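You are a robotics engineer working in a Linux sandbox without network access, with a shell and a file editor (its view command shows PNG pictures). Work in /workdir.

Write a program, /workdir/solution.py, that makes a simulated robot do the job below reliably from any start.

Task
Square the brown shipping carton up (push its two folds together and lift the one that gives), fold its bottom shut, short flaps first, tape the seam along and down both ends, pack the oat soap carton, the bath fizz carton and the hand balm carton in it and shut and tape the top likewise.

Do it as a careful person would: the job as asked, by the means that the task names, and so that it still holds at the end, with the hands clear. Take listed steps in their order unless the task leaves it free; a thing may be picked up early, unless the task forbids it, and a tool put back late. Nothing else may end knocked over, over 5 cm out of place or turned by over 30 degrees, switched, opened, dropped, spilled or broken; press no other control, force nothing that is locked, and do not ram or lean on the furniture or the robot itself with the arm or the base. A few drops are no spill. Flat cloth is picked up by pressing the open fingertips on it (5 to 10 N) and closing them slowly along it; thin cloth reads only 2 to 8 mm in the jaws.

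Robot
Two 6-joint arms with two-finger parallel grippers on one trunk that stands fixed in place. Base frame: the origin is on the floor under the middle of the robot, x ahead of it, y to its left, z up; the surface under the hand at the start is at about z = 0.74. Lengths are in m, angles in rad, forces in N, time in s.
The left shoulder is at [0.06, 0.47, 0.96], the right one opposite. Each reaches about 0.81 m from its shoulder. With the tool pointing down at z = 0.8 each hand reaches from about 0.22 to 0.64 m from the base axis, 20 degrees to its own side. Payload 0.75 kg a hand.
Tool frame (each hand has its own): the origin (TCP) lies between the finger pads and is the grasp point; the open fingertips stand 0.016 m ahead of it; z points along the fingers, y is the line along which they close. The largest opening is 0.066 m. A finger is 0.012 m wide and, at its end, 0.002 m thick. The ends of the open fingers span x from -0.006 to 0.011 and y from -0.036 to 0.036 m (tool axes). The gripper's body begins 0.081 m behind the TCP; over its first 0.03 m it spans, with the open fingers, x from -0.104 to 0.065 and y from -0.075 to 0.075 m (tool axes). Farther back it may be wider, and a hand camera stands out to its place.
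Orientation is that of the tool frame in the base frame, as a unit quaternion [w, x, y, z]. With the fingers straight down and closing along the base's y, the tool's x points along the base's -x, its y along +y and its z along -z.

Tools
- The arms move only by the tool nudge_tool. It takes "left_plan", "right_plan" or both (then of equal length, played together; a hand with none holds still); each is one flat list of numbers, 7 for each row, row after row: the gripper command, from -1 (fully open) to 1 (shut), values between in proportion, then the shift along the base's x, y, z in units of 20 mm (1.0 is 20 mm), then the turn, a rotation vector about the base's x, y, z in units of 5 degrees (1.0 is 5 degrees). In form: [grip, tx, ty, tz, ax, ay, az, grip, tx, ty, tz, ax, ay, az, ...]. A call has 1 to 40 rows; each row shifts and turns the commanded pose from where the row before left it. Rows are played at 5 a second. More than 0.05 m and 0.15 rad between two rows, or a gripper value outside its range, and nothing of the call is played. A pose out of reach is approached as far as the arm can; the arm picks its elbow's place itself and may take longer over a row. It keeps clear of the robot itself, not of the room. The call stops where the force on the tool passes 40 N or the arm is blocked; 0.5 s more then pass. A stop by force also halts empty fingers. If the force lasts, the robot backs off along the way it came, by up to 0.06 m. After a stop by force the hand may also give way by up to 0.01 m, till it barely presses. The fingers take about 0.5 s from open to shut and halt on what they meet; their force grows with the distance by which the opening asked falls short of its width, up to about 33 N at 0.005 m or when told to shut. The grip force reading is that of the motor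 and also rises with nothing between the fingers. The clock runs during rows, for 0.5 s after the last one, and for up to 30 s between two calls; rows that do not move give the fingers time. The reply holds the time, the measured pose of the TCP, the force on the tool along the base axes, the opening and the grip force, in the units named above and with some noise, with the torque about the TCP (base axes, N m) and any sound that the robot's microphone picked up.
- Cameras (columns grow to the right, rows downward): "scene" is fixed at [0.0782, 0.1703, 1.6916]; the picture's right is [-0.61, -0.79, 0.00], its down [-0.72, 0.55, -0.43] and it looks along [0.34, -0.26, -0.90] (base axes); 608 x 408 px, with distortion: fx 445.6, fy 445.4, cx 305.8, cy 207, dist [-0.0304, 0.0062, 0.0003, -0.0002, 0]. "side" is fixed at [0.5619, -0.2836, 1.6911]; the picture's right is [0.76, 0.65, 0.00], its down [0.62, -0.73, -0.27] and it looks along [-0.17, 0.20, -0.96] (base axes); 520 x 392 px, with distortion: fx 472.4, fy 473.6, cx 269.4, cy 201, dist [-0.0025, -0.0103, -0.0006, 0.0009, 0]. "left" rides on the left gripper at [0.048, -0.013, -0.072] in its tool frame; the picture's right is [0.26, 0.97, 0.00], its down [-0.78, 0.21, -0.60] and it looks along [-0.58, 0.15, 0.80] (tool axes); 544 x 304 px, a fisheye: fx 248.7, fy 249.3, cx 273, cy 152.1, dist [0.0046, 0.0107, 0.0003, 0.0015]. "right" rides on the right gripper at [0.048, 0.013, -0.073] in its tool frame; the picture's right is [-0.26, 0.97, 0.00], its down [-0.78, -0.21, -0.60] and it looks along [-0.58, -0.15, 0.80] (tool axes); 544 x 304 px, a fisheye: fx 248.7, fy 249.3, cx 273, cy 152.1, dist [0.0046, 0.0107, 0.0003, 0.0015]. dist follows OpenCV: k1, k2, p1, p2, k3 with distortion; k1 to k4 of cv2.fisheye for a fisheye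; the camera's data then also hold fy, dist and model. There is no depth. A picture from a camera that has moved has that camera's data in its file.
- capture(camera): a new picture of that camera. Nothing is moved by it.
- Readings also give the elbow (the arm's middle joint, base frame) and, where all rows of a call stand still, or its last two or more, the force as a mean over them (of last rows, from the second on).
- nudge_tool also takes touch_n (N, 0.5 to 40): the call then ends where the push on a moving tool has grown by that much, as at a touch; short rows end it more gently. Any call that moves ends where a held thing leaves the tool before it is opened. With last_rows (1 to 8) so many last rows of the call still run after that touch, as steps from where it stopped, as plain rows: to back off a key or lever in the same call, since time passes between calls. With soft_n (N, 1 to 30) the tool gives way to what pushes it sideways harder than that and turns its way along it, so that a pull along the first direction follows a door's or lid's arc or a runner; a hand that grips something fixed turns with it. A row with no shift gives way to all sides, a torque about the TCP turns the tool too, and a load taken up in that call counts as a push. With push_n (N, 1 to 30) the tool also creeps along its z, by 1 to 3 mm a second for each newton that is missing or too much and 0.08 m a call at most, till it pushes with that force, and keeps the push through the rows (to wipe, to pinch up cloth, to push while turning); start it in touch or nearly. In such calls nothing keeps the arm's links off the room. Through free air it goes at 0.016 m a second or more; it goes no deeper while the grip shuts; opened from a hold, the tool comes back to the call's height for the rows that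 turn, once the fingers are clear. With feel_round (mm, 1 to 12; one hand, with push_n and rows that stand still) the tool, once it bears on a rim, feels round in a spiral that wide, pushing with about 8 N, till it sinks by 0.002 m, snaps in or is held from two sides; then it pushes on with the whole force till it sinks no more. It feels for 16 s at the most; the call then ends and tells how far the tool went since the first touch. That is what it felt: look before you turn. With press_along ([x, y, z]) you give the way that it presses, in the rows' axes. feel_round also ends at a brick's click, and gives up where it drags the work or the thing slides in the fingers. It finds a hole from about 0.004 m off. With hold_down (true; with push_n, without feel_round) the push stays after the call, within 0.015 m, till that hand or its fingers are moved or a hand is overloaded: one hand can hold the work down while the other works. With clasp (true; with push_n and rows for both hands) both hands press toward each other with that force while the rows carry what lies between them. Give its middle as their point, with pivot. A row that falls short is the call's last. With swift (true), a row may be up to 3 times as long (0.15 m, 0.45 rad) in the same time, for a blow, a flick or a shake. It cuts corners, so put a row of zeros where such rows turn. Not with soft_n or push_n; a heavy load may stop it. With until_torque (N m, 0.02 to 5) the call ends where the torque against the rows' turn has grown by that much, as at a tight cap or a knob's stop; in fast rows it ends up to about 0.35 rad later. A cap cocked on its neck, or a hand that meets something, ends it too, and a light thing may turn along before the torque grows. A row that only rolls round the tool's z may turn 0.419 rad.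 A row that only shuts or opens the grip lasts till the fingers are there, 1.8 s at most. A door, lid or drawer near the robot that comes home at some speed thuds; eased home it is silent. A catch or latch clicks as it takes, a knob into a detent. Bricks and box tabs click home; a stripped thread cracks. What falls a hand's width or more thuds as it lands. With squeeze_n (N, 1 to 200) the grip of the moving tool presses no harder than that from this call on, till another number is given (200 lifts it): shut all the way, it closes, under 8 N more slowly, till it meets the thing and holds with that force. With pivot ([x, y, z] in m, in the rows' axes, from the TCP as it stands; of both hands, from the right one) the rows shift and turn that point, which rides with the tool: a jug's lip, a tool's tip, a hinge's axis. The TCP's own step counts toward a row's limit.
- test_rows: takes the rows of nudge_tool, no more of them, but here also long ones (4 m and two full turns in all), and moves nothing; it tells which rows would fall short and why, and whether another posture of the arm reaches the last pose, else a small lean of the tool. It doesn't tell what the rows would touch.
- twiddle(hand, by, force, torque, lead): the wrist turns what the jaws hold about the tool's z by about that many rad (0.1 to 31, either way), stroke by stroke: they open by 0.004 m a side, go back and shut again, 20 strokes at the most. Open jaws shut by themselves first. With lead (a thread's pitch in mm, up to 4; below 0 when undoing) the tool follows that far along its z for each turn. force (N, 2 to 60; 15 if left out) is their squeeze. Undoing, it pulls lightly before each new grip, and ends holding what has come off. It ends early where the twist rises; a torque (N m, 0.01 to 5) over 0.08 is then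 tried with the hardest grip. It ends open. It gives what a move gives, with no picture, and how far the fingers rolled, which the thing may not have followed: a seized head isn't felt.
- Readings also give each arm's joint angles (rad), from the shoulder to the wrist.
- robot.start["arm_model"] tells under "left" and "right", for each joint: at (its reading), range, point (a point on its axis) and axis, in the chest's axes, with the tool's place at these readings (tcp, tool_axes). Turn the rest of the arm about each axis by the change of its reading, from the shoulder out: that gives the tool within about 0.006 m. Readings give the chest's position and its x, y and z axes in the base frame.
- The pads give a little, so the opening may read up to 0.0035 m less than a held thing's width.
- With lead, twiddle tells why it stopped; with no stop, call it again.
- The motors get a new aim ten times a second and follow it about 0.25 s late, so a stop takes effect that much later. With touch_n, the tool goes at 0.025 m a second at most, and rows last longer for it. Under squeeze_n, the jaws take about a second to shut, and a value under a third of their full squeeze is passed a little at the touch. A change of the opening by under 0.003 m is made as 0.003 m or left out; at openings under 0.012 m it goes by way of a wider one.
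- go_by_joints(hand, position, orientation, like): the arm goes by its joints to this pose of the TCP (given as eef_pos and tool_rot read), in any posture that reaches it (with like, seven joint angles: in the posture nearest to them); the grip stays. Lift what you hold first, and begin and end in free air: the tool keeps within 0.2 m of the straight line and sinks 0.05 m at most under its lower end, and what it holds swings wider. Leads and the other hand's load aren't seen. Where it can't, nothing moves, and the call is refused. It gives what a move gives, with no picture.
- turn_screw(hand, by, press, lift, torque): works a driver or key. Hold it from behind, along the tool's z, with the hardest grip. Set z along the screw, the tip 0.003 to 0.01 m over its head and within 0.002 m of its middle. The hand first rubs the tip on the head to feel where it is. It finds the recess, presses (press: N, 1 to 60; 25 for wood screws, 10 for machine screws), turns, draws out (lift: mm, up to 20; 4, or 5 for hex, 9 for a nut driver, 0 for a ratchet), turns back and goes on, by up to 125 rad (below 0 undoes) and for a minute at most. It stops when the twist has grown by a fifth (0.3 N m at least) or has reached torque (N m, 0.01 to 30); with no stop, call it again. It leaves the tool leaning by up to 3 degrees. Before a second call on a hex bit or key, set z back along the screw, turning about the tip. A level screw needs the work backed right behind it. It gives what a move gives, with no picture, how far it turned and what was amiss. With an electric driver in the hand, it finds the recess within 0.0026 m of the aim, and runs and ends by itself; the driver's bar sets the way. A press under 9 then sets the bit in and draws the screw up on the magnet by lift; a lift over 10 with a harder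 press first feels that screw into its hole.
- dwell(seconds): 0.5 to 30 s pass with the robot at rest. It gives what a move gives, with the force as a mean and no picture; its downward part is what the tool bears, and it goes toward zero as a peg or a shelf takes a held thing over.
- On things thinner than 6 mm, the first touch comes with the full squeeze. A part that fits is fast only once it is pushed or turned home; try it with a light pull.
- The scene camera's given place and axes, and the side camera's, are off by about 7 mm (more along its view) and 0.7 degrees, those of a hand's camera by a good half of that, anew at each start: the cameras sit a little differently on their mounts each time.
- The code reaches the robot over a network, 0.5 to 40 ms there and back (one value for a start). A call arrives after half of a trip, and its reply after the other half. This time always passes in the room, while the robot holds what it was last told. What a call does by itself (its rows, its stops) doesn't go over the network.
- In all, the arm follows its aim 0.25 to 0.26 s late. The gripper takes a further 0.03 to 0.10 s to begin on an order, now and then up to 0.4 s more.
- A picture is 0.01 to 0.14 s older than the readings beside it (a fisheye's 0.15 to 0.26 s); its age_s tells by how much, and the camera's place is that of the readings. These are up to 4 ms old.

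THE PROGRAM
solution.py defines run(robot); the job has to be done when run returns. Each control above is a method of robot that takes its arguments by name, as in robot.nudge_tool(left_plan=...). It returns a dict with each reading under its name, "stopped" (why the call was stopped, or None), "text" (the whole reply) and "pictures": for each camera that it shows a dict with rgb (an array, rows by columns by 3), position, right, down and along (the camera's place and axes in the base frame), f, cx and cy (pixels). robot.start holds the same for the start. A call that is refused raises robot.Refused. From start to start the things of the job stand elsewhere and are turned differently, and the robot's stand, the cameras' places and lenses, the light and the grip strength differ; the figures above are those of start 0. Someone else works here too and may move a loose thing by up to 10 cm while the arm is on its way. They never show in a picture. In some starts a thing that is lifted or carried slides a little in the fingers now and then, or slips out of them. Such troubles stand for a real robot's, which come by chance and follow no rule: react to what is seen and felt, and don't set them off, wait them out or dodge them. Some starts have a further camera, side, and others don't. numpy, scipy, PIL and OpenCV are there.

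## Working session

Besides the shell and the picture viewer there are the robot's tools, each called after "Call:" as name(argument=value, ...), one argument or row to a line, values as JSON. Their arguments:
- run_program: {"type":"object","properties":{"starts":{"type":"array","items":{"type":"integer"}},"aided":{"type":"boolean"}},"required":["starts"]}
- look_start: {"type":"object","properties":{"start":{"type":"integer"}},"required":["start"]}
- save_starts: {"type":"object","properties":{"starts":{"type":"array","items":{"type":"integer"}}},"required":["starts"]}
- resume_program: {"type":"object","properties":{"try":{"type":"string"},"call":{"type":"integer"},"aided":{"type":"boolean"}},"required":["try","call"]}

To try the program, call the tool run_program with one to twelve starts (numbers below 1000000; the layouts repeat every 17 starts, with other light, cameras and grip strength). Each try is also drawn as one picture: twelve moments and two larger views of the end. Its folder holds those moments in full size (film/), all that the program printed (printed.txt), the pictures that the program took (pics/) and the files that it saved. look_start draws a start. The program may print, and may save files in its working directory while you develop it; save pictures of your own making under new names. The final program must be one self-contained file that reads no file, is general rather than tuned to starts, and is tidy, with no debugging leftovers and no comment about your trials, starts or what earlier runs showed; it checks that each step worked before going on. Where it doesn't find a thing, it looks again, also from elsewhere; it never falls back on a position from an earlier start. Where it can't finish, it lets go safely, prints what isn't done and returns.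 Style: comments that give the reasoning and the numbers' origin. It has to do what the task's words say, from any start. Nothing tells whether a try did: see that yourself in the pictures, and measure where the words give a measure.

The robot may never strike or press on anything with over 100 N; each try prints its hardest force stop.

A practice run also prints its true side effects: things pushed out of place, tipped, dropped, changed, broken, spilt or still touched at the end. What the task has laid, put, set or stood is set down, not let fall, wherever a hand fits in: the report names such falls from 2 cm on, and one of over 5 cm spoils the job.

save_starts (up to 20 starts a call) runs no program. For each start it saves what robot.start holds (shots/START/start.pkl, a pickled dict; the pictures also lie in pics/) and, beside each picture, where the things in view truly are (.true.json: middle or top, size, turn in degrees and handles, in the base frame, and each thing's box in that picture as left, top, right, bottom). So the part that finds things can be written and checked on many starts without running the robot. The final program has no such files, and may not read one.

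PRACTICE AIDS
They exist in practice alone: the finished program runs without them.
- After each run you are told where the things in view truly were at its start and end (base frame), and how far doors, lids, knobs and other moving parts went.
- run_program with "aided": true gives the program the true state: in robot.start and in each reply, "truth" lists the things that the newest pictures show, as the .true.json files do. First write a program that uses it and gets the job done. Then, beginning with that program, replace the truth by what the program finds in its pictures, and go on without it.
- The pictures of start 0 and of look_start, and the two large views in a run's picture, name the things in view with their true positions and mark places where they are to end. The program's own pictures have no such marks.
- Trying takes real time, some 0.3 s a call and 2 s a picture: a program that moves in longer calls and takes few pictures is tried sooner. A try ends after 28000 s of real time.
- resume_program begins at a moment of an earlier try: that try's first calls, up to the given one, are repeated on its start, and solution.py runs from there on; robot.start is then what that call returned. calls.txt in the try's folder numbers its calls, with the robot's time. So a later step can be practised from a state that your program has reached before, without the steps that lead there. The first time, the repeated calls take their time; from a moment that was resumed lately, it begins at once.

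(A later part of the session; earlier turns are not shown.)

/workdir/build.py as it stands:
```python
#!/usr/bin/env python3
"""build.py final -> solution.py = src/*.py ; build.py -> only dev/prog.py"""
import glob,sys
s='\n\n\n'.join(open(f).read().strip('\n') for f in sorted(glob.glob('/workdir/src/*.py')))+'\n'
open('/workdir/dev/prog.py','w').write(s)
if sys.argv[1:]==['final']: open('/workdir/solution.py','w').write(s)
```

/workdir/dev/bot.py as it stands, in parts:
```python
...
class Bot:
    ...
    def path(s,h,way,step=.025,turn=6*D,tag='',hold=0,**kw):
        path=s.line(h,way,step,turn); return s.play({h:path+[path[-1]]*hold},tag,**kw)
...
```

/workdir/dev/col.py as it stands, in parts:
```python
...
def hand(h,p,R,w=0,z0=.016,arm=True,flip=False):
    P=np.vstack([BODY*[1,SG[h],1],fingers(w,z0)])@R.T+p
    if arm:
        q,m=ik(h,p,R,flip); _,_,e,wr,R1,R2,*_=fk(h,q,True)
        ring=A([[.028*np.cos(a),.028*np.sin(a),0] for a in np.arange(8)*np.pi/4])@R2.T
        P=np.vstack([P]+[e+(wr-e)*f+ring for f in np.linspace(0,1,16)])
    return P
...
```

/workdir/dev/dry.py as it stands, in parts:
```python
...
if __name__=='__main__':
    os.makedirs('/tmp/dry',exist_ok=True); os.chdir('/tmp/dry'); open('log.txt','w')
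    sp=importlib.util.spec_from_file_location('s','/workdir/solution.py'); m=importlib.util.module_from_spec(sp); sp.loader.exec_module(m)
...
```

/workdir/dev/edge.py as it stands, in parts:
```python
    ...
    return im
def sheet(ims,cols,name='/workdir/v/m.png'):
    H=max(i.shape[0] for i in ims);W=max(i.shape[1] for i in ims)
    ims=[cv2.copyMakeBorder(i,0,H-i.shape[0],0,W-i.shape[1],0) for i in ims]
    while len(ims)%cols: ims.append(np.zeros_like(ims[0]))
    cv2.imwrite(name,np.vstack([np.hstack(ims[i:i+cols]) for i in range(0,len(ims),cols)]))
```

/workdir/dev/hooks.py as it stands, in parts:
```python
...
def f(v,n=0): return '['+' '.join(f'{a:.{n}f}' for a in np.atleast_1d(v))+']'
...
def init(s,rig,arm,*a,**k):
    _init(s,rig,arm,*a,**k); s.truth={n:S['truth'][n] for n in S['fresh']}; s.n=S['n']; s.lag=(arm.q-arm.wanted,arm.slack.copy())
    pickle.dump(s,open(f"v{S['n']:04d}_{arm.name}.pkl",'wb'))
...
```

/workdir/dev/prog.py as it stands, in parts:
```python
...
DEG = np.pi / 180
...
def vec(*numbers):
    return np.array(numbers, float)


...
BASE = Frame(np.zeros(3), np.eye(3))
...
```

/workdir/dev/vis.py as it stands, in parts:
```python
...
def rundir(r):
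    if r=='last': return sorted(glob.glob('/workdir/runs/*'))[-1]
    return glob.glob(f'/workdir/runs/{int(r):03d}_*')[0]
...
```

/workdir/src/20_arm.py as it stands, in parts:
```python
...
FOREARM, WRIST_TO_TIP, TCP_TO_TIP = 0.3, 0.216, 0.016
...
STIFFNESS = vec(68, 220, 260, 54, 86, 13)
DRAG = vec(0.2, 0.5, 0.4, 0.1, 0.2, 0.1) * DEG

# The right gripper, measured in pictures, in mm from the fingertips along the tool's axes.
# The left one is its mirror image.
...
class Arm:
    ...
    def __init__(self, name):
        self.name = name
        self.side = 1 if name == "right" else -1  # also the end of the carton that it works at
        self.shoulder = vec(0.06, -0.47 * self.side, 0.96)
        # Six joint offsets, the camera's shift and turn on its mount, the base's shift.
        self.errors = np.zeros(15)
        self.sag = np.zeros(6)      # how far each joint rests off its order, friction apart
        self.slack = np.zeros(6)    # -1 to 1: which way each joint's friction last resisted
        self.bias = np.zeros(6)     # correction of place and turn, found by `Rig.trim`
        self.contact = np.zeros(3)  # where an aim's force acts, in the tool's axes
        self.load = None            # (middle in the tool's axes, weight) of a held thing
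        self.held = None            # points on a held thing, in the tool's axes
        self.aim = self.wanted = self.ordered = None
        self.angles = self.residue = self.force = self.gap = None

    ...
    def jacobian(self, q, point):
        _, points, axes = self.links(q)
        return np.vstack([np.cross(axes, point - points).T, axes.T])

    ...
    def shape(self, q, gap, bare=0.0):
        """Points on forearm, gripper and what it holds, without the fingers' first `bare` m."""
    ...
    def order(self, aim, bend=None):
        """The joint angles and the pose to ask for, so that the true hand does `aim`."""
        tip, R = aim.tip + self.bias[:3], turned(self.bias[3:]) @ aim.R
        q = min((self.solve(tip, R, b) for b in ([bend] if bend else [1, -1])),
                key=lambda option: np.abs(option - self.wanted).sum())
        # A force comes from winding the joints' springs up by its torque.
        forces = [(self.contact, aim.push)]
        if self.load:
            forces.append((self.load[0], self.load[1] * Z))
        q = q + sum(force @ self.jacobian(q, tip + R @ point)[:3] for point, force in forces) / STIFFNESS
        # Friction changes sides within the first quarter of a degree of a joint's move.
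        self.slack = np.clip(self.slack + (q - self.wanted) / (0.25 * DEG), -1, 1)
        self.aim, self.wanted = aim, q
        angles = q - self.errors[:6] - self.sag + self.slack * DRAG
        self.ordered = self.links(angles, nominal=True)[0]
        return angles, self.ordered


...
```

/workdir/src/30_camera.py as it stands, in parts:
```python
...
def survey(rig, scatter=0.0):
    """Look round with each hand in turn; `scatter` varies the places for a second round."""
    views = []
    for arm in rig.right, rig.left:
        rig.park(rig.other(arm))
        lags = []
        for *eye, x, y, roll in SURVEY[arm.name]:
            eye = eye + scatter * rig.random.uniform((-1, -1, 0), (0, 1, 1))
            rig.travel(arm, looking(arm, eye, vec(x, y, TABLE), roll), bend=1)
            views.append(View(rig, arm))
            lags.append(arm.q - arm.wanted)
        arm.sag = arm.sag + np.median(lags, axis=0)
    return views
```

Call:
run_program(
  starts=[0,4],
  aided=true,
)

```text
start 0: the program ran to its end; ended at 66 s after 66 calls; force stops 0; side effects: none; picture: runs/042_start0/film.png
truly, at the start (base frame, m): brown shipping carton middle [0.375, -0.056, 0.742], turned -86.0 degrees; oat soap carton middle [0.446, 0.166, 0.764], turned 67.0 degrees; brown shipping carton inside top [0.331, -0.059, 0.818], turned -86.0 degrees; bath fizz carton middle [0.377, 0.212, 0.768], turned 67.0 degrees; hand balm carton middle [0.301, 0.239, 0.765], turned 67.0 degrees; green work board middle [0.377, 0.207, 0.744], turned 67.0 degrees; brown shipping carton left wall middle [0.373, -0.021, 0.748], turned to 2.0 degrees (shut 90.0, open 0.0); brown shipping carton left bottom flap middle [0.288, -0.027, 0.748], turned to 0.0 degrees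 (shut 90.0, open 0.0); brown shipping carton left top flap middle [0.458, -0.015, 0.748], turned to 0.0 degrees (shut 90.0, open 0.0); brown shipping carton front bottom flap middle [0.287, -0.062, 0.742], turned to 0.0 degrees (shut 90.0, open 0.0); brown shipping carton back bottom flap middle [0.297, -0.212, 0.751], turned to 0.0 degrees (shut 90.0, open 0.0); brown shipping carton front top flap middle [0.464, -0.05, 0.742], turned to 0.0 degrees (shut 90.0, open 0.0); brown shipping carton back wall middle [0.386, -0.206, 0.751], turned to 178.0 degrees (shut 90.0, open 0.0); brown shipping carton back top flap middle [0.475, -0.199, 0.751], turned to 0.0 degrees (shut 90.0, open 0.0)
truly, at the end (base frame, m): oat soap carton middle [0.446, 0.166, 0.764], turned 67.0 degrees; brown shipping carton inside top [0.331, -0.059, 0.818], turned -86.0 degrees; bath fizz carton middle [0.377, 0.212, 0.768], turned 67.0 degrees; hand balm carton middle [0.301, 0.239, 0.765], turned 67.0 degrees; green work board middle [0.377, 0.207, 0.744], turned 67.0 degrees; red tape gun middle [0.462, -0.483, 0.769], turned 1.0 degrees; brown shipping carton right bottom flap middle [0.304, -0.247, 0.744], turned to -0.0 degrees (shut 90.0, open 0.0); brown shipping carton left wall middle [0.373, -0.021, 0.748], turned to 2.0 degrees (shut 90.0, open 0.0); brown shipping carton right wall middle [0.388, -0.241, 0.744], turned to 2.0 degrees (shut 90.0, open 0.0); brown shipping carton back bottom flap middle [0.297, -0.212, 0.751], turned to 0.0 degrees (shut 90.0, open 0.0); brown shipping carton left bottom flap middle [0.288, -0.027, 0.748], turned to 0.0 degrees (shut 90.0, open 0.0); brown shipping carton left top flap middle [0.458, -0.015, 0.748], turned to 0.0 degrees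 (shut 90.0, open 0.0); brown shipping carton back wall middle [0.386, -0.206, 0.751], turned to 178.0 degrees (shut 90.0, open 0.0); brown shipping carton front bottom flap middle [0.287, -0.062, 0.742], turned to 0.0 degrees (shut 90.0, open 0.0); brown shipping carton front top flap middle [0.464, -0.05, 0.742], turned to 0.0 degrees (shut 90.0, open 0.0); brown shipping carton back top flap middle [0.475, -0.199, 0.751], turned to 0.0 degrees (shut 90.0, open 0.0)
truly, parts that move: brown shipping carton left wall turns from 90 (shut) to 0 (open) degrees: 2 at the start, 2 to 2 on the way, 2 at the end; brown shipping carton left bottom flap turns from 90 (shut) to 0 (open) degrees: 0 at the start, 0 to 0 on the way, 0 at the end; brown shipping carton left top flap turns from 90 (shut) to 0 (open) degrees: 0 at the start, 0 to 0 on the way, 0 at the end; brown shipping carton front bottom flap turns from 90 (shut) to 0 (open) degrees: 0 at the start, 0 to 0 on the way, 0 at the end; brown shipping carton back bottom flap turns from 90 (shut) to 0 (open) degrees: 0 at the start, 0 to 0 on the way, 0 at the end; brown shipping carton front top flap turns from 90 (shut) to 0 (open) degrees: 0 at the start, 0 to 0 on the way, 0 at the end; brown shipping carton back wall turns from 90 (shut) to 0 (open) degrees: 178 at the start, 178 to 178 on the way, 178 at the end; brown shipping carton back top flap turns from 90 (shut) to 0 (open) degrees: 0 at the start, 0 to 0 on the way, 0 at the end

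start 4: the program ran to its end; ended at 66 s after 66 calls; force stops 0; side effects: none; picture: runs/042_start4/film.png
truly, at the start (base frame, m): oat soap carton middle [0.487, 0.091, 0.764], turned 71.0 degrees; brown shipping carton inside top [0.448, -0.212, 0.818], turned -84.0 degrees; bath fizz carton middle [0.414, 0.132, 0.768], turned 71.0 degrees; hand balm carton middle [0.337, 0.153, 0.765], turned 71.0 degrees; brown shipping carton back bottom flap middle [0.418, -0.365, 0.751], turned to 0.0 degrees (shut 90.0, open 0.0); brown shipping carton front bottom flap middle [0.404, -0.216, 0.742], turned to 0.0 degrees (shut 90.0, open 0.0); brown shipping carton back wall middle [0.507, -0.357, 0.751], turned to 178.0 degrees (shut 90.0, open 0.0); brown shipping carton left bottom flap middle [0.404, -0.181, 0.748], turned to 0.0 degrees (shut 90.0, open 0.0); brown shipping carton right bottom flap middle [0.425, -0.4, 0.744], turned to -0.0 degrees (shut 90.0, open 0.0); brown shipping carton left wall middle [0.489, -0.172, 0.748], turned to 2.0 degrees (shut 90.0, open 0.0); brown shipping carton back top flap middle [0.595, -0.348, 0.751], turned to 0.0 degrees (shut 90.0, open 0.0); brown shipping carton front top flap middle [0.581, -0.199, 0.742], turned to 0.0 degrees (shut 90.0, open 0.0); brown shipping carton left top flap middle [0.573, -0.164, 0.748], turned to 0.0 degrees (shut 90.0, open 0.0); brown shipping carton right top flap middle [0.594, -0.383, 0.744], turned to -0.0 degrees (shut 90.0, open 0.0); green work board middle [0.414, 0.127, 0.744], turned 71.0 degrees; red tape gun middle [0.423, -0.605, 0.769], turned 6.0 degrees
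truly, at the end (base frame, m): brown shipping carton middle [0.492, -0.207, 0.742], turned -84.0 degrees; oat soap carton middle [0.487, 0.091, 0.764], turned 71.0 degrees; brown shipping carton inside top [0.448, -0.212, 0.818], turned -84.0 degrees; bath fizz carton middle [0.414, 0.132, 0.768], turned 71.0 degrees; hand balm carton middle [0.337, 0.153, 0.765], turned 71.0 degrees; brown shipping carton back bottom flap middle [0.418, -0.365, 0.751], turned to 0.0 degrees (shut 90.0, open 0.0); brown shipping carton right bottom flap middle [0.425, -0.4, 0.744], turned to -0.0 degrees (shut 90.0, open 0.0); green work board middle [0.414, 0.127, 0.744], turned 71.0 degrees; red tape gun middle [0.423, -0.605, 0.769], turned 6.0 degrees; brown shipping carton back wall middle [0.507, -0.357, 0.751], turned to 178.0 degrees (shut 90.0, open 0.0); brown shipping carton front bottom flap middle [0.404, -0.216, 0.742], turned to 0.0 degrees (shut 90.0, open 0.0); brown shipping carton left bottom flap middle [0.404, -0.181, 0.748], turned to 0.0 degrees (shut 90.0, open 0.0); brown shipping carton right top flap middle [0.594, -0.383, 0.744], turned to -0.0 degrees (shut 90.0, open 0.0); brown shipping carton back top flap middle [0.595, -0.348, 0.751], turned to 0.0 degrees (shut 90.0, open 0.0)
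truly, parts that move: brown shipping carton back bottom flap turns from 90 (shut) to 0 (open) degrees: 0 at the start, 0 to 0 on the way, 0 at the end; brown shipping carton front bottom flap turns from 90 (shut) to 0 (open) degrees: 0 at the start, 0 to 0 on the way, 0 at the end; brown shipping carton back wall turns from 90 (shut) to 0 (open) degrees: 178 at the start, 178 to 178 on the way, 178 at the end; brown shipping carton left bottom flap turns from 90 (shut) to 0 (open) degrees: 0 at the start, 0 to 0 on the way, 0 at the end; brown shipping carton right bottom flap turns from 90 (shut) to 0 (open) degrees: -0 at the start, -0 to -0 on the way, -0 at the end; brown shipping carton left wall turns from 90 (shut) to 0 (open) degrees: 2 at the start, 2 to 2 on the way, 2 at the end; brown shipping carton back top flap turns from 90 (shut) to 0 (open) degrees: 0 at the start, 0 to 0 on the way, 0 at the end; brown shipping carton front top flap turns from 90 (shut) to 0 (open) degrees: 0 at the start, 0 to 0 on the way, 0 at the end
```

```bash
cd /workdir && ls runs | tail -3 && ./lg | grep -v ' ca ' | sed -n '1,12p;45,60p'
```

```text
041_start8
042_start0
042_start4
#1 go run:6 t1 l[0.352 0.283 1.057] e[0 0 -7][0 1 0] F[2 -2 1] w66 
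#2 go run:6 t3 l[0.299 0.449 1.027] e[-1 -1 -3][0 1 0] F[2 -1 1] w66 
#3 go run:6 t4 r[0.299 -0.451 1.026] e[-1 -1 -4][-0 1 -0] F[2 -0 1] w66 
#4 go survey:635 t5 l[0.299 0.450 1.027] e[-1 -0 -3][0 1 0] F[2 -0 1] w66 
#5 go survey:639 t6 r[0.418 -0.281 1.012] e[-3 1 -8][-0 1 0] F[-2 -1 -1] w66 
#6 go survey:639 t8 r[0.396 -0.051 0.912] e[-6 0 -11][-1 1 1] F[-2 -4 -2] w66 
#7 nu init:36 t9 r[0.398 -0.052 0.912] e[-4 -0 -11][-1 1 0] F[-3 -4 -1] w66 
#9 go survey:639 t10 r[0.398 -0.135 0.928] e[-2 -1 -14][-1 1 0] F[2 3 -1] w66 
#10 nu init:36 t11 r[0.397 -0.136 0.928] e[-3 -1 -14][-1 1 0] F[3 3 0] w66 
#12 go survey:639 t14 r[0.416 -0.193 1.022] e[0 -0 -9][-1 1 0] F[-2 -3 -1] w66 
#13 nu init:36 t15 r[0.416 -0.193 1.022] e[0 -0 -9][-1 1 0] F[-2 -3 -1] w66 
#15 go survey:639 t16 r[0.367 -0.359 1.071] e[1 -0 -6][-0 1 -0] F[2 1 2] w66 
#61 go survey:639 t61 l[0.390 0.068 1.003] e[0 0 -12][1 1 0] F[-2 2 -2] w66 
#62 nu init:36 t62 l[0.390 0.068 1.003] e[0 1 -12][1 1 -0] F[-1 2 -0] w66 
#64 go survey:639 t64 l[0.344 0.166 1.057] e[0 -2 -12][1 1 0] F[3 -3 1] w66 
#65 nu init:36 t66 l[0.344 0.166 1.057] e[0 -2 -12][1 1 0] F[2 -4 1] w66 
cal 4.259999752044678 2682
MARK survey call 66
```

```bash
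cd /workdir/dev && cat > ld.py <<'E'
import sys,os; sys.path.insert(0,'/workdir/dev'); os.makedirs('/tmp/dry',exist_ok=True); os.chdir('/tmp/dry')
from hooks import *
import glob
def rundirs(r): return sorted(glob.glob(f'/workdir/runs/{r}*'))
def last(): return sorted(glob.glob('/workdir/runs/*'),key=os.path.getmtime)[-1]
def load(d,name='survey'): return pickle.load(open(f'{d}/mark_{name}.pk','rb'))[0]
def views_of(d,lo=0,hi=9999): return [pickle.load(open(p,'rb')) for p in sorted(glob.glob(d+'/v0*.pkl')) if lo<=int(p.split('/')[-1][1:5])<=hi]
def truth_of(views): return {k:t for v in views for k,t in v.truth.items()}
def sheet(ims,cols,scale=1,name='/workdir/v/m.png'):
    ims=[cv2.resize(i,None,fx=scale,fy=scale,interpolation=cv2.INTER_AREA if scale<1 else cv2.INTER_CUBIC) for i in ims]
    H=max(i.shape[0] for i in ims);W=max(i.shape[1] for i in ims)
    ims=[cv2.copyMakeBorder(i,0,H-i.shape[0],0,W-i.shape[1],0) for i in ims]
    while len(ims)%cols: ims.append(np.zeros_like(ims[0]))
    cv2.imwrite(name,np.vstack([np.hstack(ims[i:i+cols]) for i in range(0,len(ims),cols)]))
def bgr(v,label=None):
    im=v.rgb[...,::-1].copy()
    if label is not None: cv2.putText(im,str(label),(4,16),0,.55,(0,255,255),1)
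    return im
E
python3 - <<'E'
from ld import *
for d in rundirs('042'):
    rig,V,P=load(d)
    for a in rig.arms:
        print(a.name,f(a.errors[:6]/DEG,1),f(a.errors[6:9]*1e3,1),f(a.errors[9:12]/DEG,2),f(a.errors[12:]*1e3,1))
        own=[v for v in V if v.arm is a]
        for j in range(6): print('   ',j,' '.join(f"{v.lag[0][j]/DEG:5.2f}{'+' if v.lag[1][j]>0 else '-'}" for v in own))
sheet([bgr(v,i) for i,v in enumerate(V)],4,.72)
E
```

```text
left [-0.6 -0.4 0.3 0.5 0.3 1.1] [5.6 -1.4 -0.6] [-0.30 0.07 -0.01] [0.5 0.1 0.1]
    0  0.09+ -0.01-  0.05+  0.09+  0.08+ -0.03+  0.03- -0.16-  0.07+
    1 -0.05-  0.75+  0.85+  0.46-  0.86+  0.86+  1.06+  1.14+  0.87-
    2  0.44+  0.27+  0.50-  0.36+  0.42-  0.51-  0.37-  0.43-  0.97+
    3 -0.35+ -0.52+ -0.07- -0.12+ -0.53-  0.13- -0.48+ -0.11-  0.13-
    4  0.02-  0.11+ -0.04+  0.08-  0.14+  0.27+ -0.33-  0.04+ -0.17+
    5 -0.12+  0.42- -0.11+ -0.26-  0.19+ -0.05+ -0.02+ -0.04+  0.19-
right [0.1 -0.4 0.1 1.2 -1.5 4.6] [3.1 -0.4 0.4] [0.00 -0.18 0.06] [-0.5 -0.1 -0.1]
    0  0.23+  0.06+ -0.13- -0.23- -0.07+ -0.14-  0.21- -0.14-  0.08+
    1  1.06+  1.69-  1.27+  0.56-  0.23-  0.54+ -0.11-  0.75+  1.13+
    2  0.40-  0.21+  0.39-  0.61+  0.24+  0.23+  0.39-  0.25-  0.55-
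    3  0.13-  0.24-  0.19-  0.14+ -0.08+ -0.34+ -0.37- -0.21- -0.24-
    4  0.22+  0.17-  0.12+ -0.16-  0.41- -0.15+ -0.17+  0.01+  0.06+
    5 -0.01+  0.08- -0.26+ -0.17- -0.25-  0.45-  0.22-  0.02+ -0.02+
left [0.2 0.0 -0.7 -0.9 2.3 -2.8] [-3.0 -2.0 6.0] [-0.08 0.01 0.06] [0.4 -0.1 -5.8]
    0  0.49+ -0.01-  0.05+  0.09+  0.20+ -0.03+ -0.09- -0.16-  0.07+
    1 -0.05-  0.58+  0.74+  0.58-  0.80+  0.86+  1.06+  1.03+  1.39-
    2  0.56+  0.44+  0.33-  0.47+  0.82-  0.51-  0.49-  0.77-  0.34+
    3 -0.35+ -0.23+ -0.18-  0.39+ -0.08-  0.42-  0.04+  0.29-  0.24-
    4 -0.04- -0.29+ -0.04+  0.02- -0.26+  0.16+  0.01- -0.25+  0.06+
    5  0.17+  0.14-  0.18+ -0.78- -0.21+ -0.45+ -0.42+ -0.15+  0.19-
right [0.8 0.8 -0.2 -2.3 0.1 -0.8] [-6.4 -0.9 6.6] [-0.40 -0.16 -0.02] [-0.4 0.1 5.8]
    0  0.17+  0.06+ -0.19- -0.11- -0.07+  0.26- -0.07- -0.03-  0.08+
    1  1.06+  1.51-  0.87+  0.56-  0.17-  0.37+ -0.52-  0.75+  0.90+
    2  0.35-  0.49+  0.39-  0.61+  0.47+  0.52+  0.51-  0.25-  0.32-
    3  0.19-  0.24-  0.30-  0.08+  0.15+ -0.06+ -0.20- -0.04- -0.12-
    4  0.11+  0.00- -0.05+  0.01-  0.52- -0.44+ -0.12+ -0.22+ -0.05+
    5 -0.24+ -0.20- -0.26+  0.18- -0.42-  0.34- -0.06- -0.21+ -0.14+
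```

View /workdir/v/m.png

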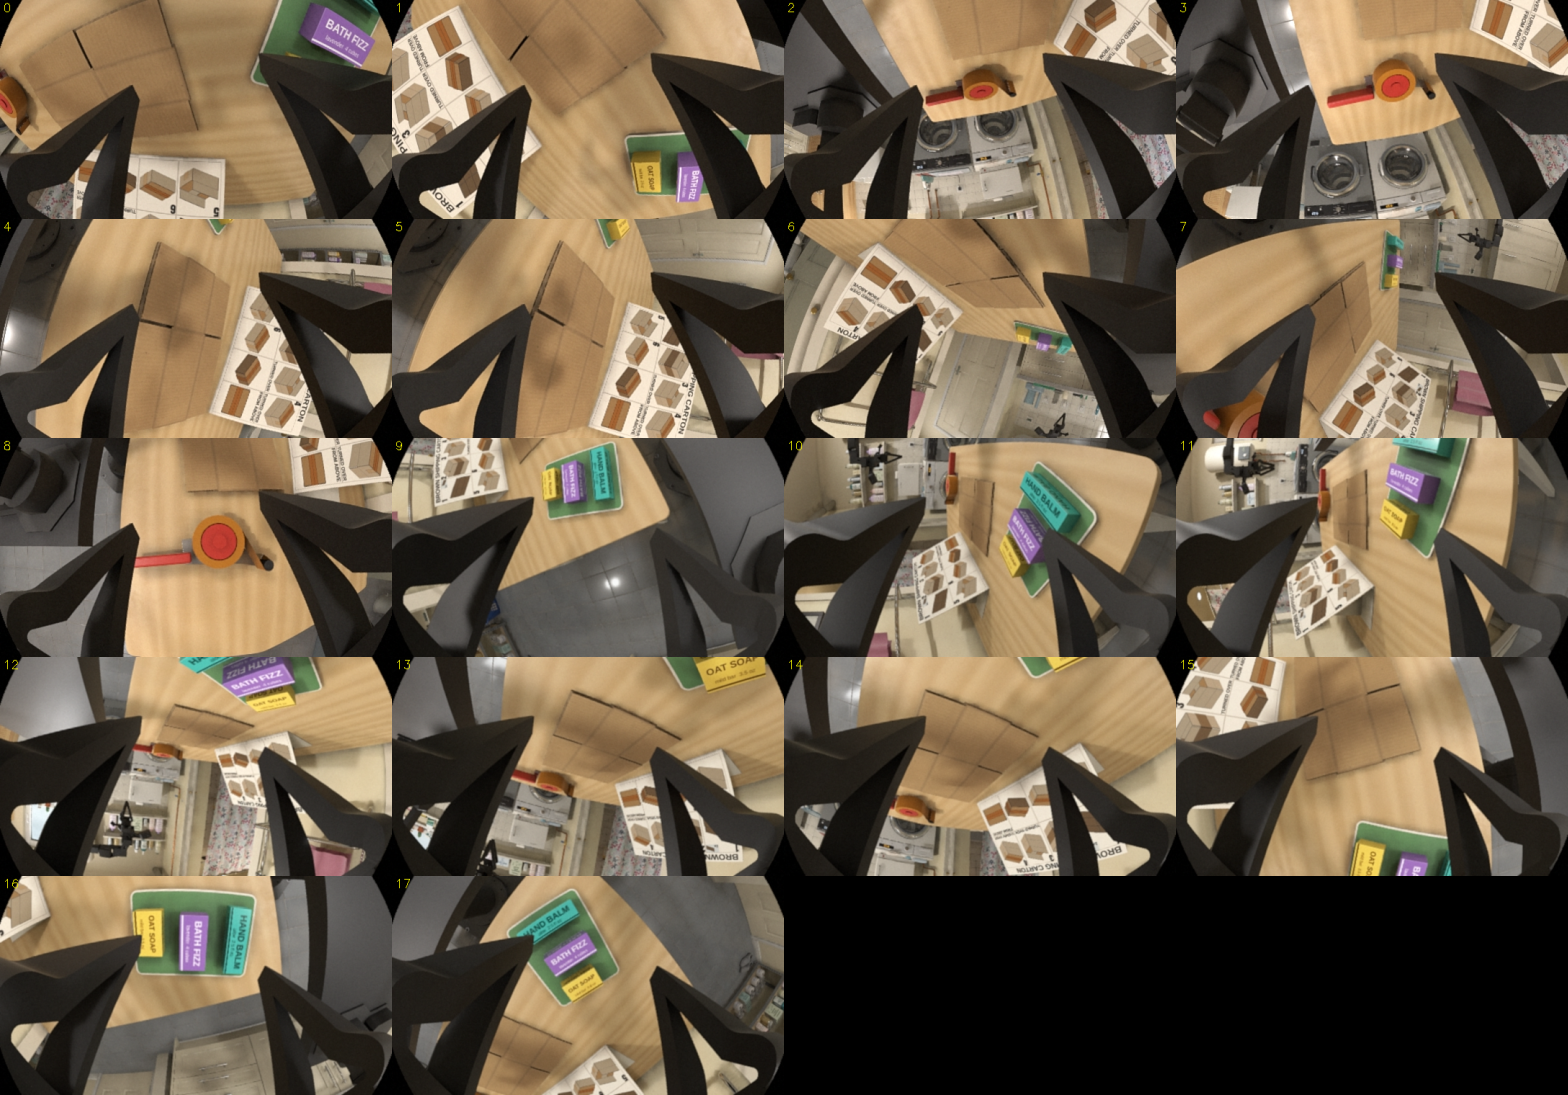

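```bash
cd /workdir/dev && python3 - <<'E'
from ld import *
for d in rundirs('042'):
    rig,V,P=load(d)
    for a in rig.arms:
        own=[v for v in V if v.arm is a]
        for back in (.216,):
            G=np.array([-a.jacobian(v.angles,v.hand(0,0,-back))[2]/STIFFNESS for v in own]); L=np.array([v.lag[0] for v in own])
            w=(G*L).sum()/(G*G).sum(); r=L-w*G
            E=np.array([a.jacobian(v.angles,v.hand.p)[:3]@x for v,x in zip(own,r)])
            print(a.name,back,round(w,1),f(r.std(0)/DEG,2),f(r.mean(0)/DEG,2),f(E.mean(0)*1e3),f(E.std(0)*1e3))
E
cd /workdir && python3 - <<'E'
import re
s=open('src/20_arm.py').read()
s=s.replace("        self.sag = np.zeros(6)      # how far each joint rests off its order, friction apart\n","")
s=s.replace("""DRAG = vec(0.2, 0.5, 0.4, 0.1, 0.2, 0.1) * DEG
""","""DRAG = vec(0.2, 0.5, 0.4, 0.1, 0.2, 0.1) * DEG
SAG = 7.0  # the arms also droop as if this weight hung from the wrist
""")
s=s.replace("forces = [(self.contact, aim.push)]","forces = [(self.contact, aim.push), (-WRIST_TO_TIP * Z, SAG * Z)]")
s=s.replace(" - self.sag + self.slack"," + self.slack")
open('src/20_arm.py','w').write(s)
s=open('src/30_camera.py').read()
s=s.replace("        lags = []\n","").replace("            lags.append(arm.q - arm.wanted)\n","").replace("        arm.sag = arm.sag + np.median(lags, axis=0)\n","")
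open('src/30_camera.py','w').write(s)
s=open('dev/hooks.py').read()
s=s.replace("s.lag=(arm.q-arm.wanted,arm.slack.copy())","s.lag=(arm.q-arm.wanted,arm.slack.copy()); s.miss=arm.tip-arm.aim.tip")
open('dev/hooks.py','w').write(s)
E
./build.py
```

```text
left 0.216 7.7 [0.08 0.15 0.17 0.25 0.17 0.21] [0.02 -0.01 0.02 -0.25 0.02 0.02] [-0 0 -0] [1 0 1]
right 0.216 8.6 [0.16 0.26 0.11 0.23 0.19 0.23] [-0.01 0.05 -0.14 -0.05 0.06 0.01] [-0 0 -0] [1 1 2]
left 0.216 8.0 [0.18 0.22 0.16 0.27 0.15 0.31] [0.07 -0.04 0.04 0.07 -0.07 -0.17] [-1 -0 -0] [1 1 1]
right 0.216 7.6 [0.14 0.31 0.12 0.18 0.24 0.23] [0.01 -0.03 -0.02 0.10 -0.03 -0.15] [-0 0 -0] [1 1 2]
```

Call:
run_program(
  starts=[1,2,3,5,6,7,9,11,12,15],
  aided=true,
)

```text
start 1: the program ran to its end; ended at 67 s after 66 calls; force stops 0; side effects: none; picture: runs/043_start1/film.png
truly, at the start (base frame, m): brown shipping carton middle [0.395, -0.142, 0.742], turned -52.0 degrees; oat soap carton middle [0.567, 0.205, 0.764], turned 145.0 degrees; brown shipping carton inside top [0.36, -0.17, 0.818], turned -52.0 degrees; bath fizz carton middle [0.507, 0.147, 0.768], turned 145.0 degrees; hand balm carton middle [0.465, 0.078, 0.765], turned 145.0 degrees; brown shipping carton front bottom flap middle [0.325, -0.197, 0.742], turned to 0.0 degrees (shut 90.0, open 0.0); brown shipping carton left wall middle [0.373, -0.115, 0.748], turned to 2.0 degrees (shut 90.0, open 0.0); brown shipping carton left bottom flap middle [0.306, -0.167, 0.748], turned to 0.0 degrees (shut 90.0, open 0.0); brown shipping carton back wall middle [0.487, -0.261, 0.751], turned to 178.0 degrees (shut 90.0, open 0.0); brown shipping carton back bottom flap middle [0.417, -0.315, 0.751], turned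 to 0.0 degrees (shut 90.0, open 0.0); brown shipping carton left top flap middle [0.44, -0.062, 0.748], turned to 0.0 degrees (shut 90.0, open 0.0); brown shipping carton front top flap middle [0.465, -0.088, 0.742], turned to 0.0 degrees (shut 90.0, open 0.0); brown shipping carton right wall middle [0.509, -0.288, 0.744], turned to 2.0 degrees (shut 90.0, open 0.0); brown shipping carton right bottom flap middle [0.442, -0.341, 0.744], turned to -0.0 degrees (shut 90.0, open 0.0); brown shipping carton back top flap middle [0.557, -0.206, 0.751], turned to 0.0 degrees (shut 90.0, open 0.0); brown shipping carton right top flap middle [0.576, -0.236, 0.744], turned to -0.0 degrees (shut 90.0, open 0.0)
truly, at the end (base frame, m): brown shipping carton middle [0.395, -0.142, 0.742], turned -52.0 degrees; oat soap carton middle [0.567, 0.205, 0.764], turned 145.0 degrees; brown shipping carton inside top [0.36, -0.17, 0.818], turned -52.0 degrees; bath fizz carton middle [0.507, 0.147, 0.768], turned 145.0 degrees; hand balm carton middle [0.465, 0.078, 0.765], turned 145.0 degrees; brown shipping carton back bottom flap middle [0.417, -0.315, 0.751], turned to 0.0 degrees (shut 90.0, open 0.0); brown shipping carton right bottom flap middle [0.442, -0.341, 0.744], turned to -0.0 degrees (shut 90.0, open 0.0); green work board middle [0.513, 0.145, 0.744], turned 145.0 degrees; red tape gun middle [0.49, -0.617, 0.769], turned 6.0 degrees; brown shipping carton front bottom flap middle [0.325, -0.197, 0.742], turned to 0.0 degrees (shut 90.0, open 0.0); brown shipping carton back wall middle [0.487, -0.261, 0.751], turned to 178.0 degrees (shut 90.0, open 0.0); brown shipping carton right wall middle [0.509, -0.288, 0.744], turned to 2.0 degrees (shut 90.0, open 0.0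); brown shipping carton left bottom flap middle [0.306, -0.167, 0.748], turned to 0.0 degrees (shut 90.0, open 0.0); brown shipping carton left top flap middle [0.44, -0.062, 0.748], turned to 0.0 degrees (shut 90.0, open 0.0); brown shipping carton left wall middle [0.373, -0.115, 0.748], turned to 2.0 degrees (shut 90.0, open 0.0); brown shipping carton front top flap middle [0.465, -0.088, 0.742], turned to 0.0 degrees (shut 90.0, open 0.0)
truly, parts that move: brown shipping carton front bottom flap turns from 90 (shut) to 0 (open) degrees: 0 at the start, 0 to 0 on the way, 0 at the end; brown shipping carton left wall turns from 90 (shut) to 0 (open) degrees: 2 at the start, 2 to 2 on the way, 2 at the end; brown shipping carton left bottom flap turns from 90 (shut) to 0 (open) degrees: 0 at the start, 0 to 0 on the way, 0 at the end; brown shipping carton back wall turns from 90 (shut) to 0 (open) degrees: 178 at the start, 178 to 178 on the way, 178 at the end; brown shipping carton back bottom flap turns from 90 (shut) to 0 (open) degrees: 0 at the start, 0 to 0 on the way, 0 at the end; brown shipping carton left top flap turns from 90 (shut) to 0 (open) degrees: 0 at the start, 0 to 0 on the way, 0 at the end; brown shipping carton front top flap turns from 90 (shut) to 0 (open) degrees: 0 at the start, 0 to 0 on the way, 0 at the end; brown shipping carton right wall turns from 90 (shut) to 0 (open) degrees: 2 at the start, 2 to 2 on the way, 2 at the end

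start 2: the program ran to its end; ended at 66 s after 66 calls; force stops 0; side effects: none; picture: runs/043_start2/film.png
truly, at the start (base frame, m): brown shipping carton middle [0.308, -0.238, 0.742], turned -69.0 degrees; oat soap carton middle [0.34, 0.063, 0.764], turned -76.0 degrees; brown shipping carton inside top [0.267, -0.254, 0.818], turned -69.0 degrees; bath fizz carton middle [0.423, 0.069, 0.768], turned -76.0 degrees; hand balm carton middle [0.499, 0.093, 0.765], turned -76.0 degrees; brown shipping carton back top flap middle [0.444, -0.347, 0.751], turned to 0.0 degrees (shut 90.0, open 0.0); brown shipping carton back wall middle [0.361, -0.378, 0.751], turned to 178.0 degrees (shut 90.0, open 0.0); green work board middle [0.42, 0.073, 0.744], turned -76.0 degrees; brown shipping carton front top flap middle [0.392, -0.207, 0.742], turned to 0.0 degrees (shut 90.0, open 0.0); brown shipping carton back bottom flap middle [0.278, -0.409, 0.751], turned to 0.0 degrees (shut 90.0, open 0.0); brown shipping carton left top flap middle [0.376, -0.175, 0.748], turned to 0.0 degrees (shut 90.0, open 0.0); carton leaflet middle [0.664, -0.302, 0.873], turned -95.0 degrees; brown shipping carton left wall middle [0.296, -0.205, 0.748], turned to 2.0 degrees (shut 90.0, open 0.0); brown shipping carton front bottom flap middle [0.225, -0.269, 0.742], turned to 0.0 degrees (shut 90.0, open 0.0); brown shipping carton left bottom flap middle [0.217, -0.235, 0.748], turned to 0.0 degrees (shut 90.0, open 0.0); red tape gun middle [0.328, -0.621, 0.769], turned 7.0 degrees
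truly, at the end (base frame, m): oat soap carton middle [0.34, 0.063, 0.764], turned -76.0 degrees; brown shipping carton inside top [0.267, -0.254, 0.818], turned -69.0 degrees; bath fizz carton middle [0.423, 0.069, 0.768], turned -76.0 degrees; hand balm carton middle [0.499, 0.093, 0.765], turned -76.0 degrees; brown shipping carton back bottom flap middle [0.278, -0.409, 0.751], turned to 0.0 degrees (shut 90.0, open 0.0); brown shipping carton back wall middle [0.361, -0.378, 0.751], turned to 178.0 degrees (shut 90.0, open 0.0); red tape gun middle [0.328, -0.621, 0.769], turned 7.0 degrees; brown shipping carton back top flap middle [0.444, -0.347, 0.751], turned to 0.0 degrees (shut 90.0, open 0.0); green work board middle [0.42, 0.073, 0.744], turned -76.0 degrees; brown shipping carton front bottom flap middle [0.225, -0.269, 0.742], turned to 0.0 degrees (shut 90.0, open 0.0); brown shipping carton left bottom flap middle [0.217, -0.235, 0.748], turned to 0.0 degrees (shut 90.0, open 0.0); brown shipping carton left wall middle [0.296, -0.205, 0.748], turned to 2.0 degrees (shut 90.0, open 0.0); brown shipping carton front top flap middle [0.392, -0.207, 0.742], turned to 0.0 degrees (shut 90.0, open 0.0); brown shipping carton left top flap middle [0.376, -0.175, 0.748], turned to 0.0 degrees (shut 90.0, open 0.0); carton leaflet middle [0.664, -0.302, 0.873], turned -95.0 degrees
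truly, parts that move: brown shipping carton back top flap turns from 90 (shut) to 0 (open) degrees: 0 at the start, 0 to 0 on the way, 0 at the end; brown shipping carton back wall turns from 90 (shut) to 0 (open) degrees: 178 at the start, 178 to 178 on the way, 178 at the end; brown shipping carton front top flap turns from 90 (shut) to 0 (open) degrees: 0 at the start, 0 to 0 on the way, 0 at the end; brown shipping carton back bottom flap turns from 90 (shut) to 0 (open) degrees: 0 at the start, 0 to 0 on the way, 0 at the end; brown shipping carton left top flap turns from 90 (shut) to 0 (open) degrees: 0 at the start, 0 to 0 on the way, 0 at the end; brown shipping carton left wall turns from 90 (shut) to 0 (open) degrees: 2 at the start, 2 to 2 on the way, 2 at the end; brown shipping carton front bottom flap turns from 90 (shut) to 0 (open) degrees: 0 at the start, 0 to 0 on the way, 0 at the end; brown shipping carton left bottom flap turns from 90 (shut) to 0 (open) degrees: 0 at the start, 0 to 0 on the way, 0 at the end

start 3: the program ran to its end; ended at 65 s after 66 calls; force stops 0; side effects: none; picture: runs/043_start3/film.png
truly, at the start (base frame, m): oat soap carton middle [0.607, 0.169, 0.764], turned 93.0 degrees; brown shipping carton inside top [0.396, -0.159, 0.818], turned -111.0 degrees; bath fizz carton middle [0.524, 0.18, 0.768], turned 93.0 degrees; hand balm carton middle [0.444, 0.17, 0.765], turned 93.0 degrees; brown shipping carton back wall middle [0.383, -0.314, 0.751], turned to 178.0 degrees (shut 90.0, open 0.0); brown shipping carton back bottom flap middle [0.3, -0.282, 0.751], turned to 0.0 degrees (shut 90.0, open 0.0); brown shipping carton back top flap middle [0.466, -0.347, 0.751], turned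 to 0.0 degrees (shut 90.0, open 0.0); brown shipping carton right wall middle [0.37, -0.347, 0.744], turned to 2.0 degrees (shut 90.0, open 0.0); brown shipping carton right bottom flap middle [0.291, -0.316, 0.744], turned to -0.0 degrees (shut 90.0, open 0.0); brown shipping carton right top flap middle [0.449, -0.378, 0.744], turned to -0.0 degrees (shut 90.0, open 0.0); brown shipping carton left wall middle [0.451, -0.142, 0.748], turned to 2.0 degrees (shut 90.0, open 0.0); brown shipping carton front bottom flap middle [0.355, -0.142, 0.742], turned to 0.0 degrees (shut 90.0, open 0.0); brown shipping carton front top flap middle [0.52, -0.208, 0.742], turned to 0.0 degrees (shut 90.0, open 0.0); brown shipping carton left bottom flap middle [0.372, -0.111, 0.748], turned to 0.0 degrees (shut 90.0, open 0.0); brown shipping carton left top flap middle [0.53, -0.173, 0.748], turned to 0.0 degrees (shut 90.0, open 0.0); carton leaflet middle [0.715, -0.208, 0.873], turned -79.0 degrees
truly, at the end (base frame, m): oat soap carton middle [0.607, 0.169, 0.764], turned 93.0 degrees; brown shipping carton inside top [0.396, -0.159, 0.818], turned -111.0 degrees; bath fizz carton middle [0.524, 0.18, 0.768], turned 93.0 degrees; hand balm carton middle [0.444, 0.17, 0.765], turned 93.0 degrees; brown shipping carton right wall middle [0.37, -0.347, 0.744], turned to 2.0 degrees (shut 90.0, open 0.0); brown shipping carton right bottom flap middle [0.291, -0.316, 0.744], turned to -0.0 degrees (shut 90.0, open 0.0); brown shipping carton back wall middle [0.383, -0.314, 0.751], turned to 178.0 degrees (shut 90.0, open 0.0); brown shipping carton back bottom flap middle [0.3, -0.282, 0.751], turned to 0.0 degrees (shut 90.0, open 0.0); brown shipping carton right top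 flap middle [0.449, -0.378, 0.744], turned to -0.0 degrees (shut 90.0, open 0.0); brown shipping carton back top flap middle [0.466, -0.347, 0.751], turned to 0.0 degrees (shut 90.0, open 0.0); green work board middle [0.526, 0.175, 0.744], turned 93.0 degrees; red tape gun middle [0.58, -0.601, 0.769], turned 10.0 degrees; brown shipping carton left bottom flap middle [0.372, -0.111, 0.748], turned to 0.0 degrees (shut 90.0, open 0.0); brown shipping carton front bottom flap middle [0.355, -0.142, 0.742], turned to 0.0 degrees (shut 90.0, open 0.0); brown shipping carton front top flap middle [0.52, -0.208, 0.742], turned to 0.0 degrees (shut 90.0, open 0.0)
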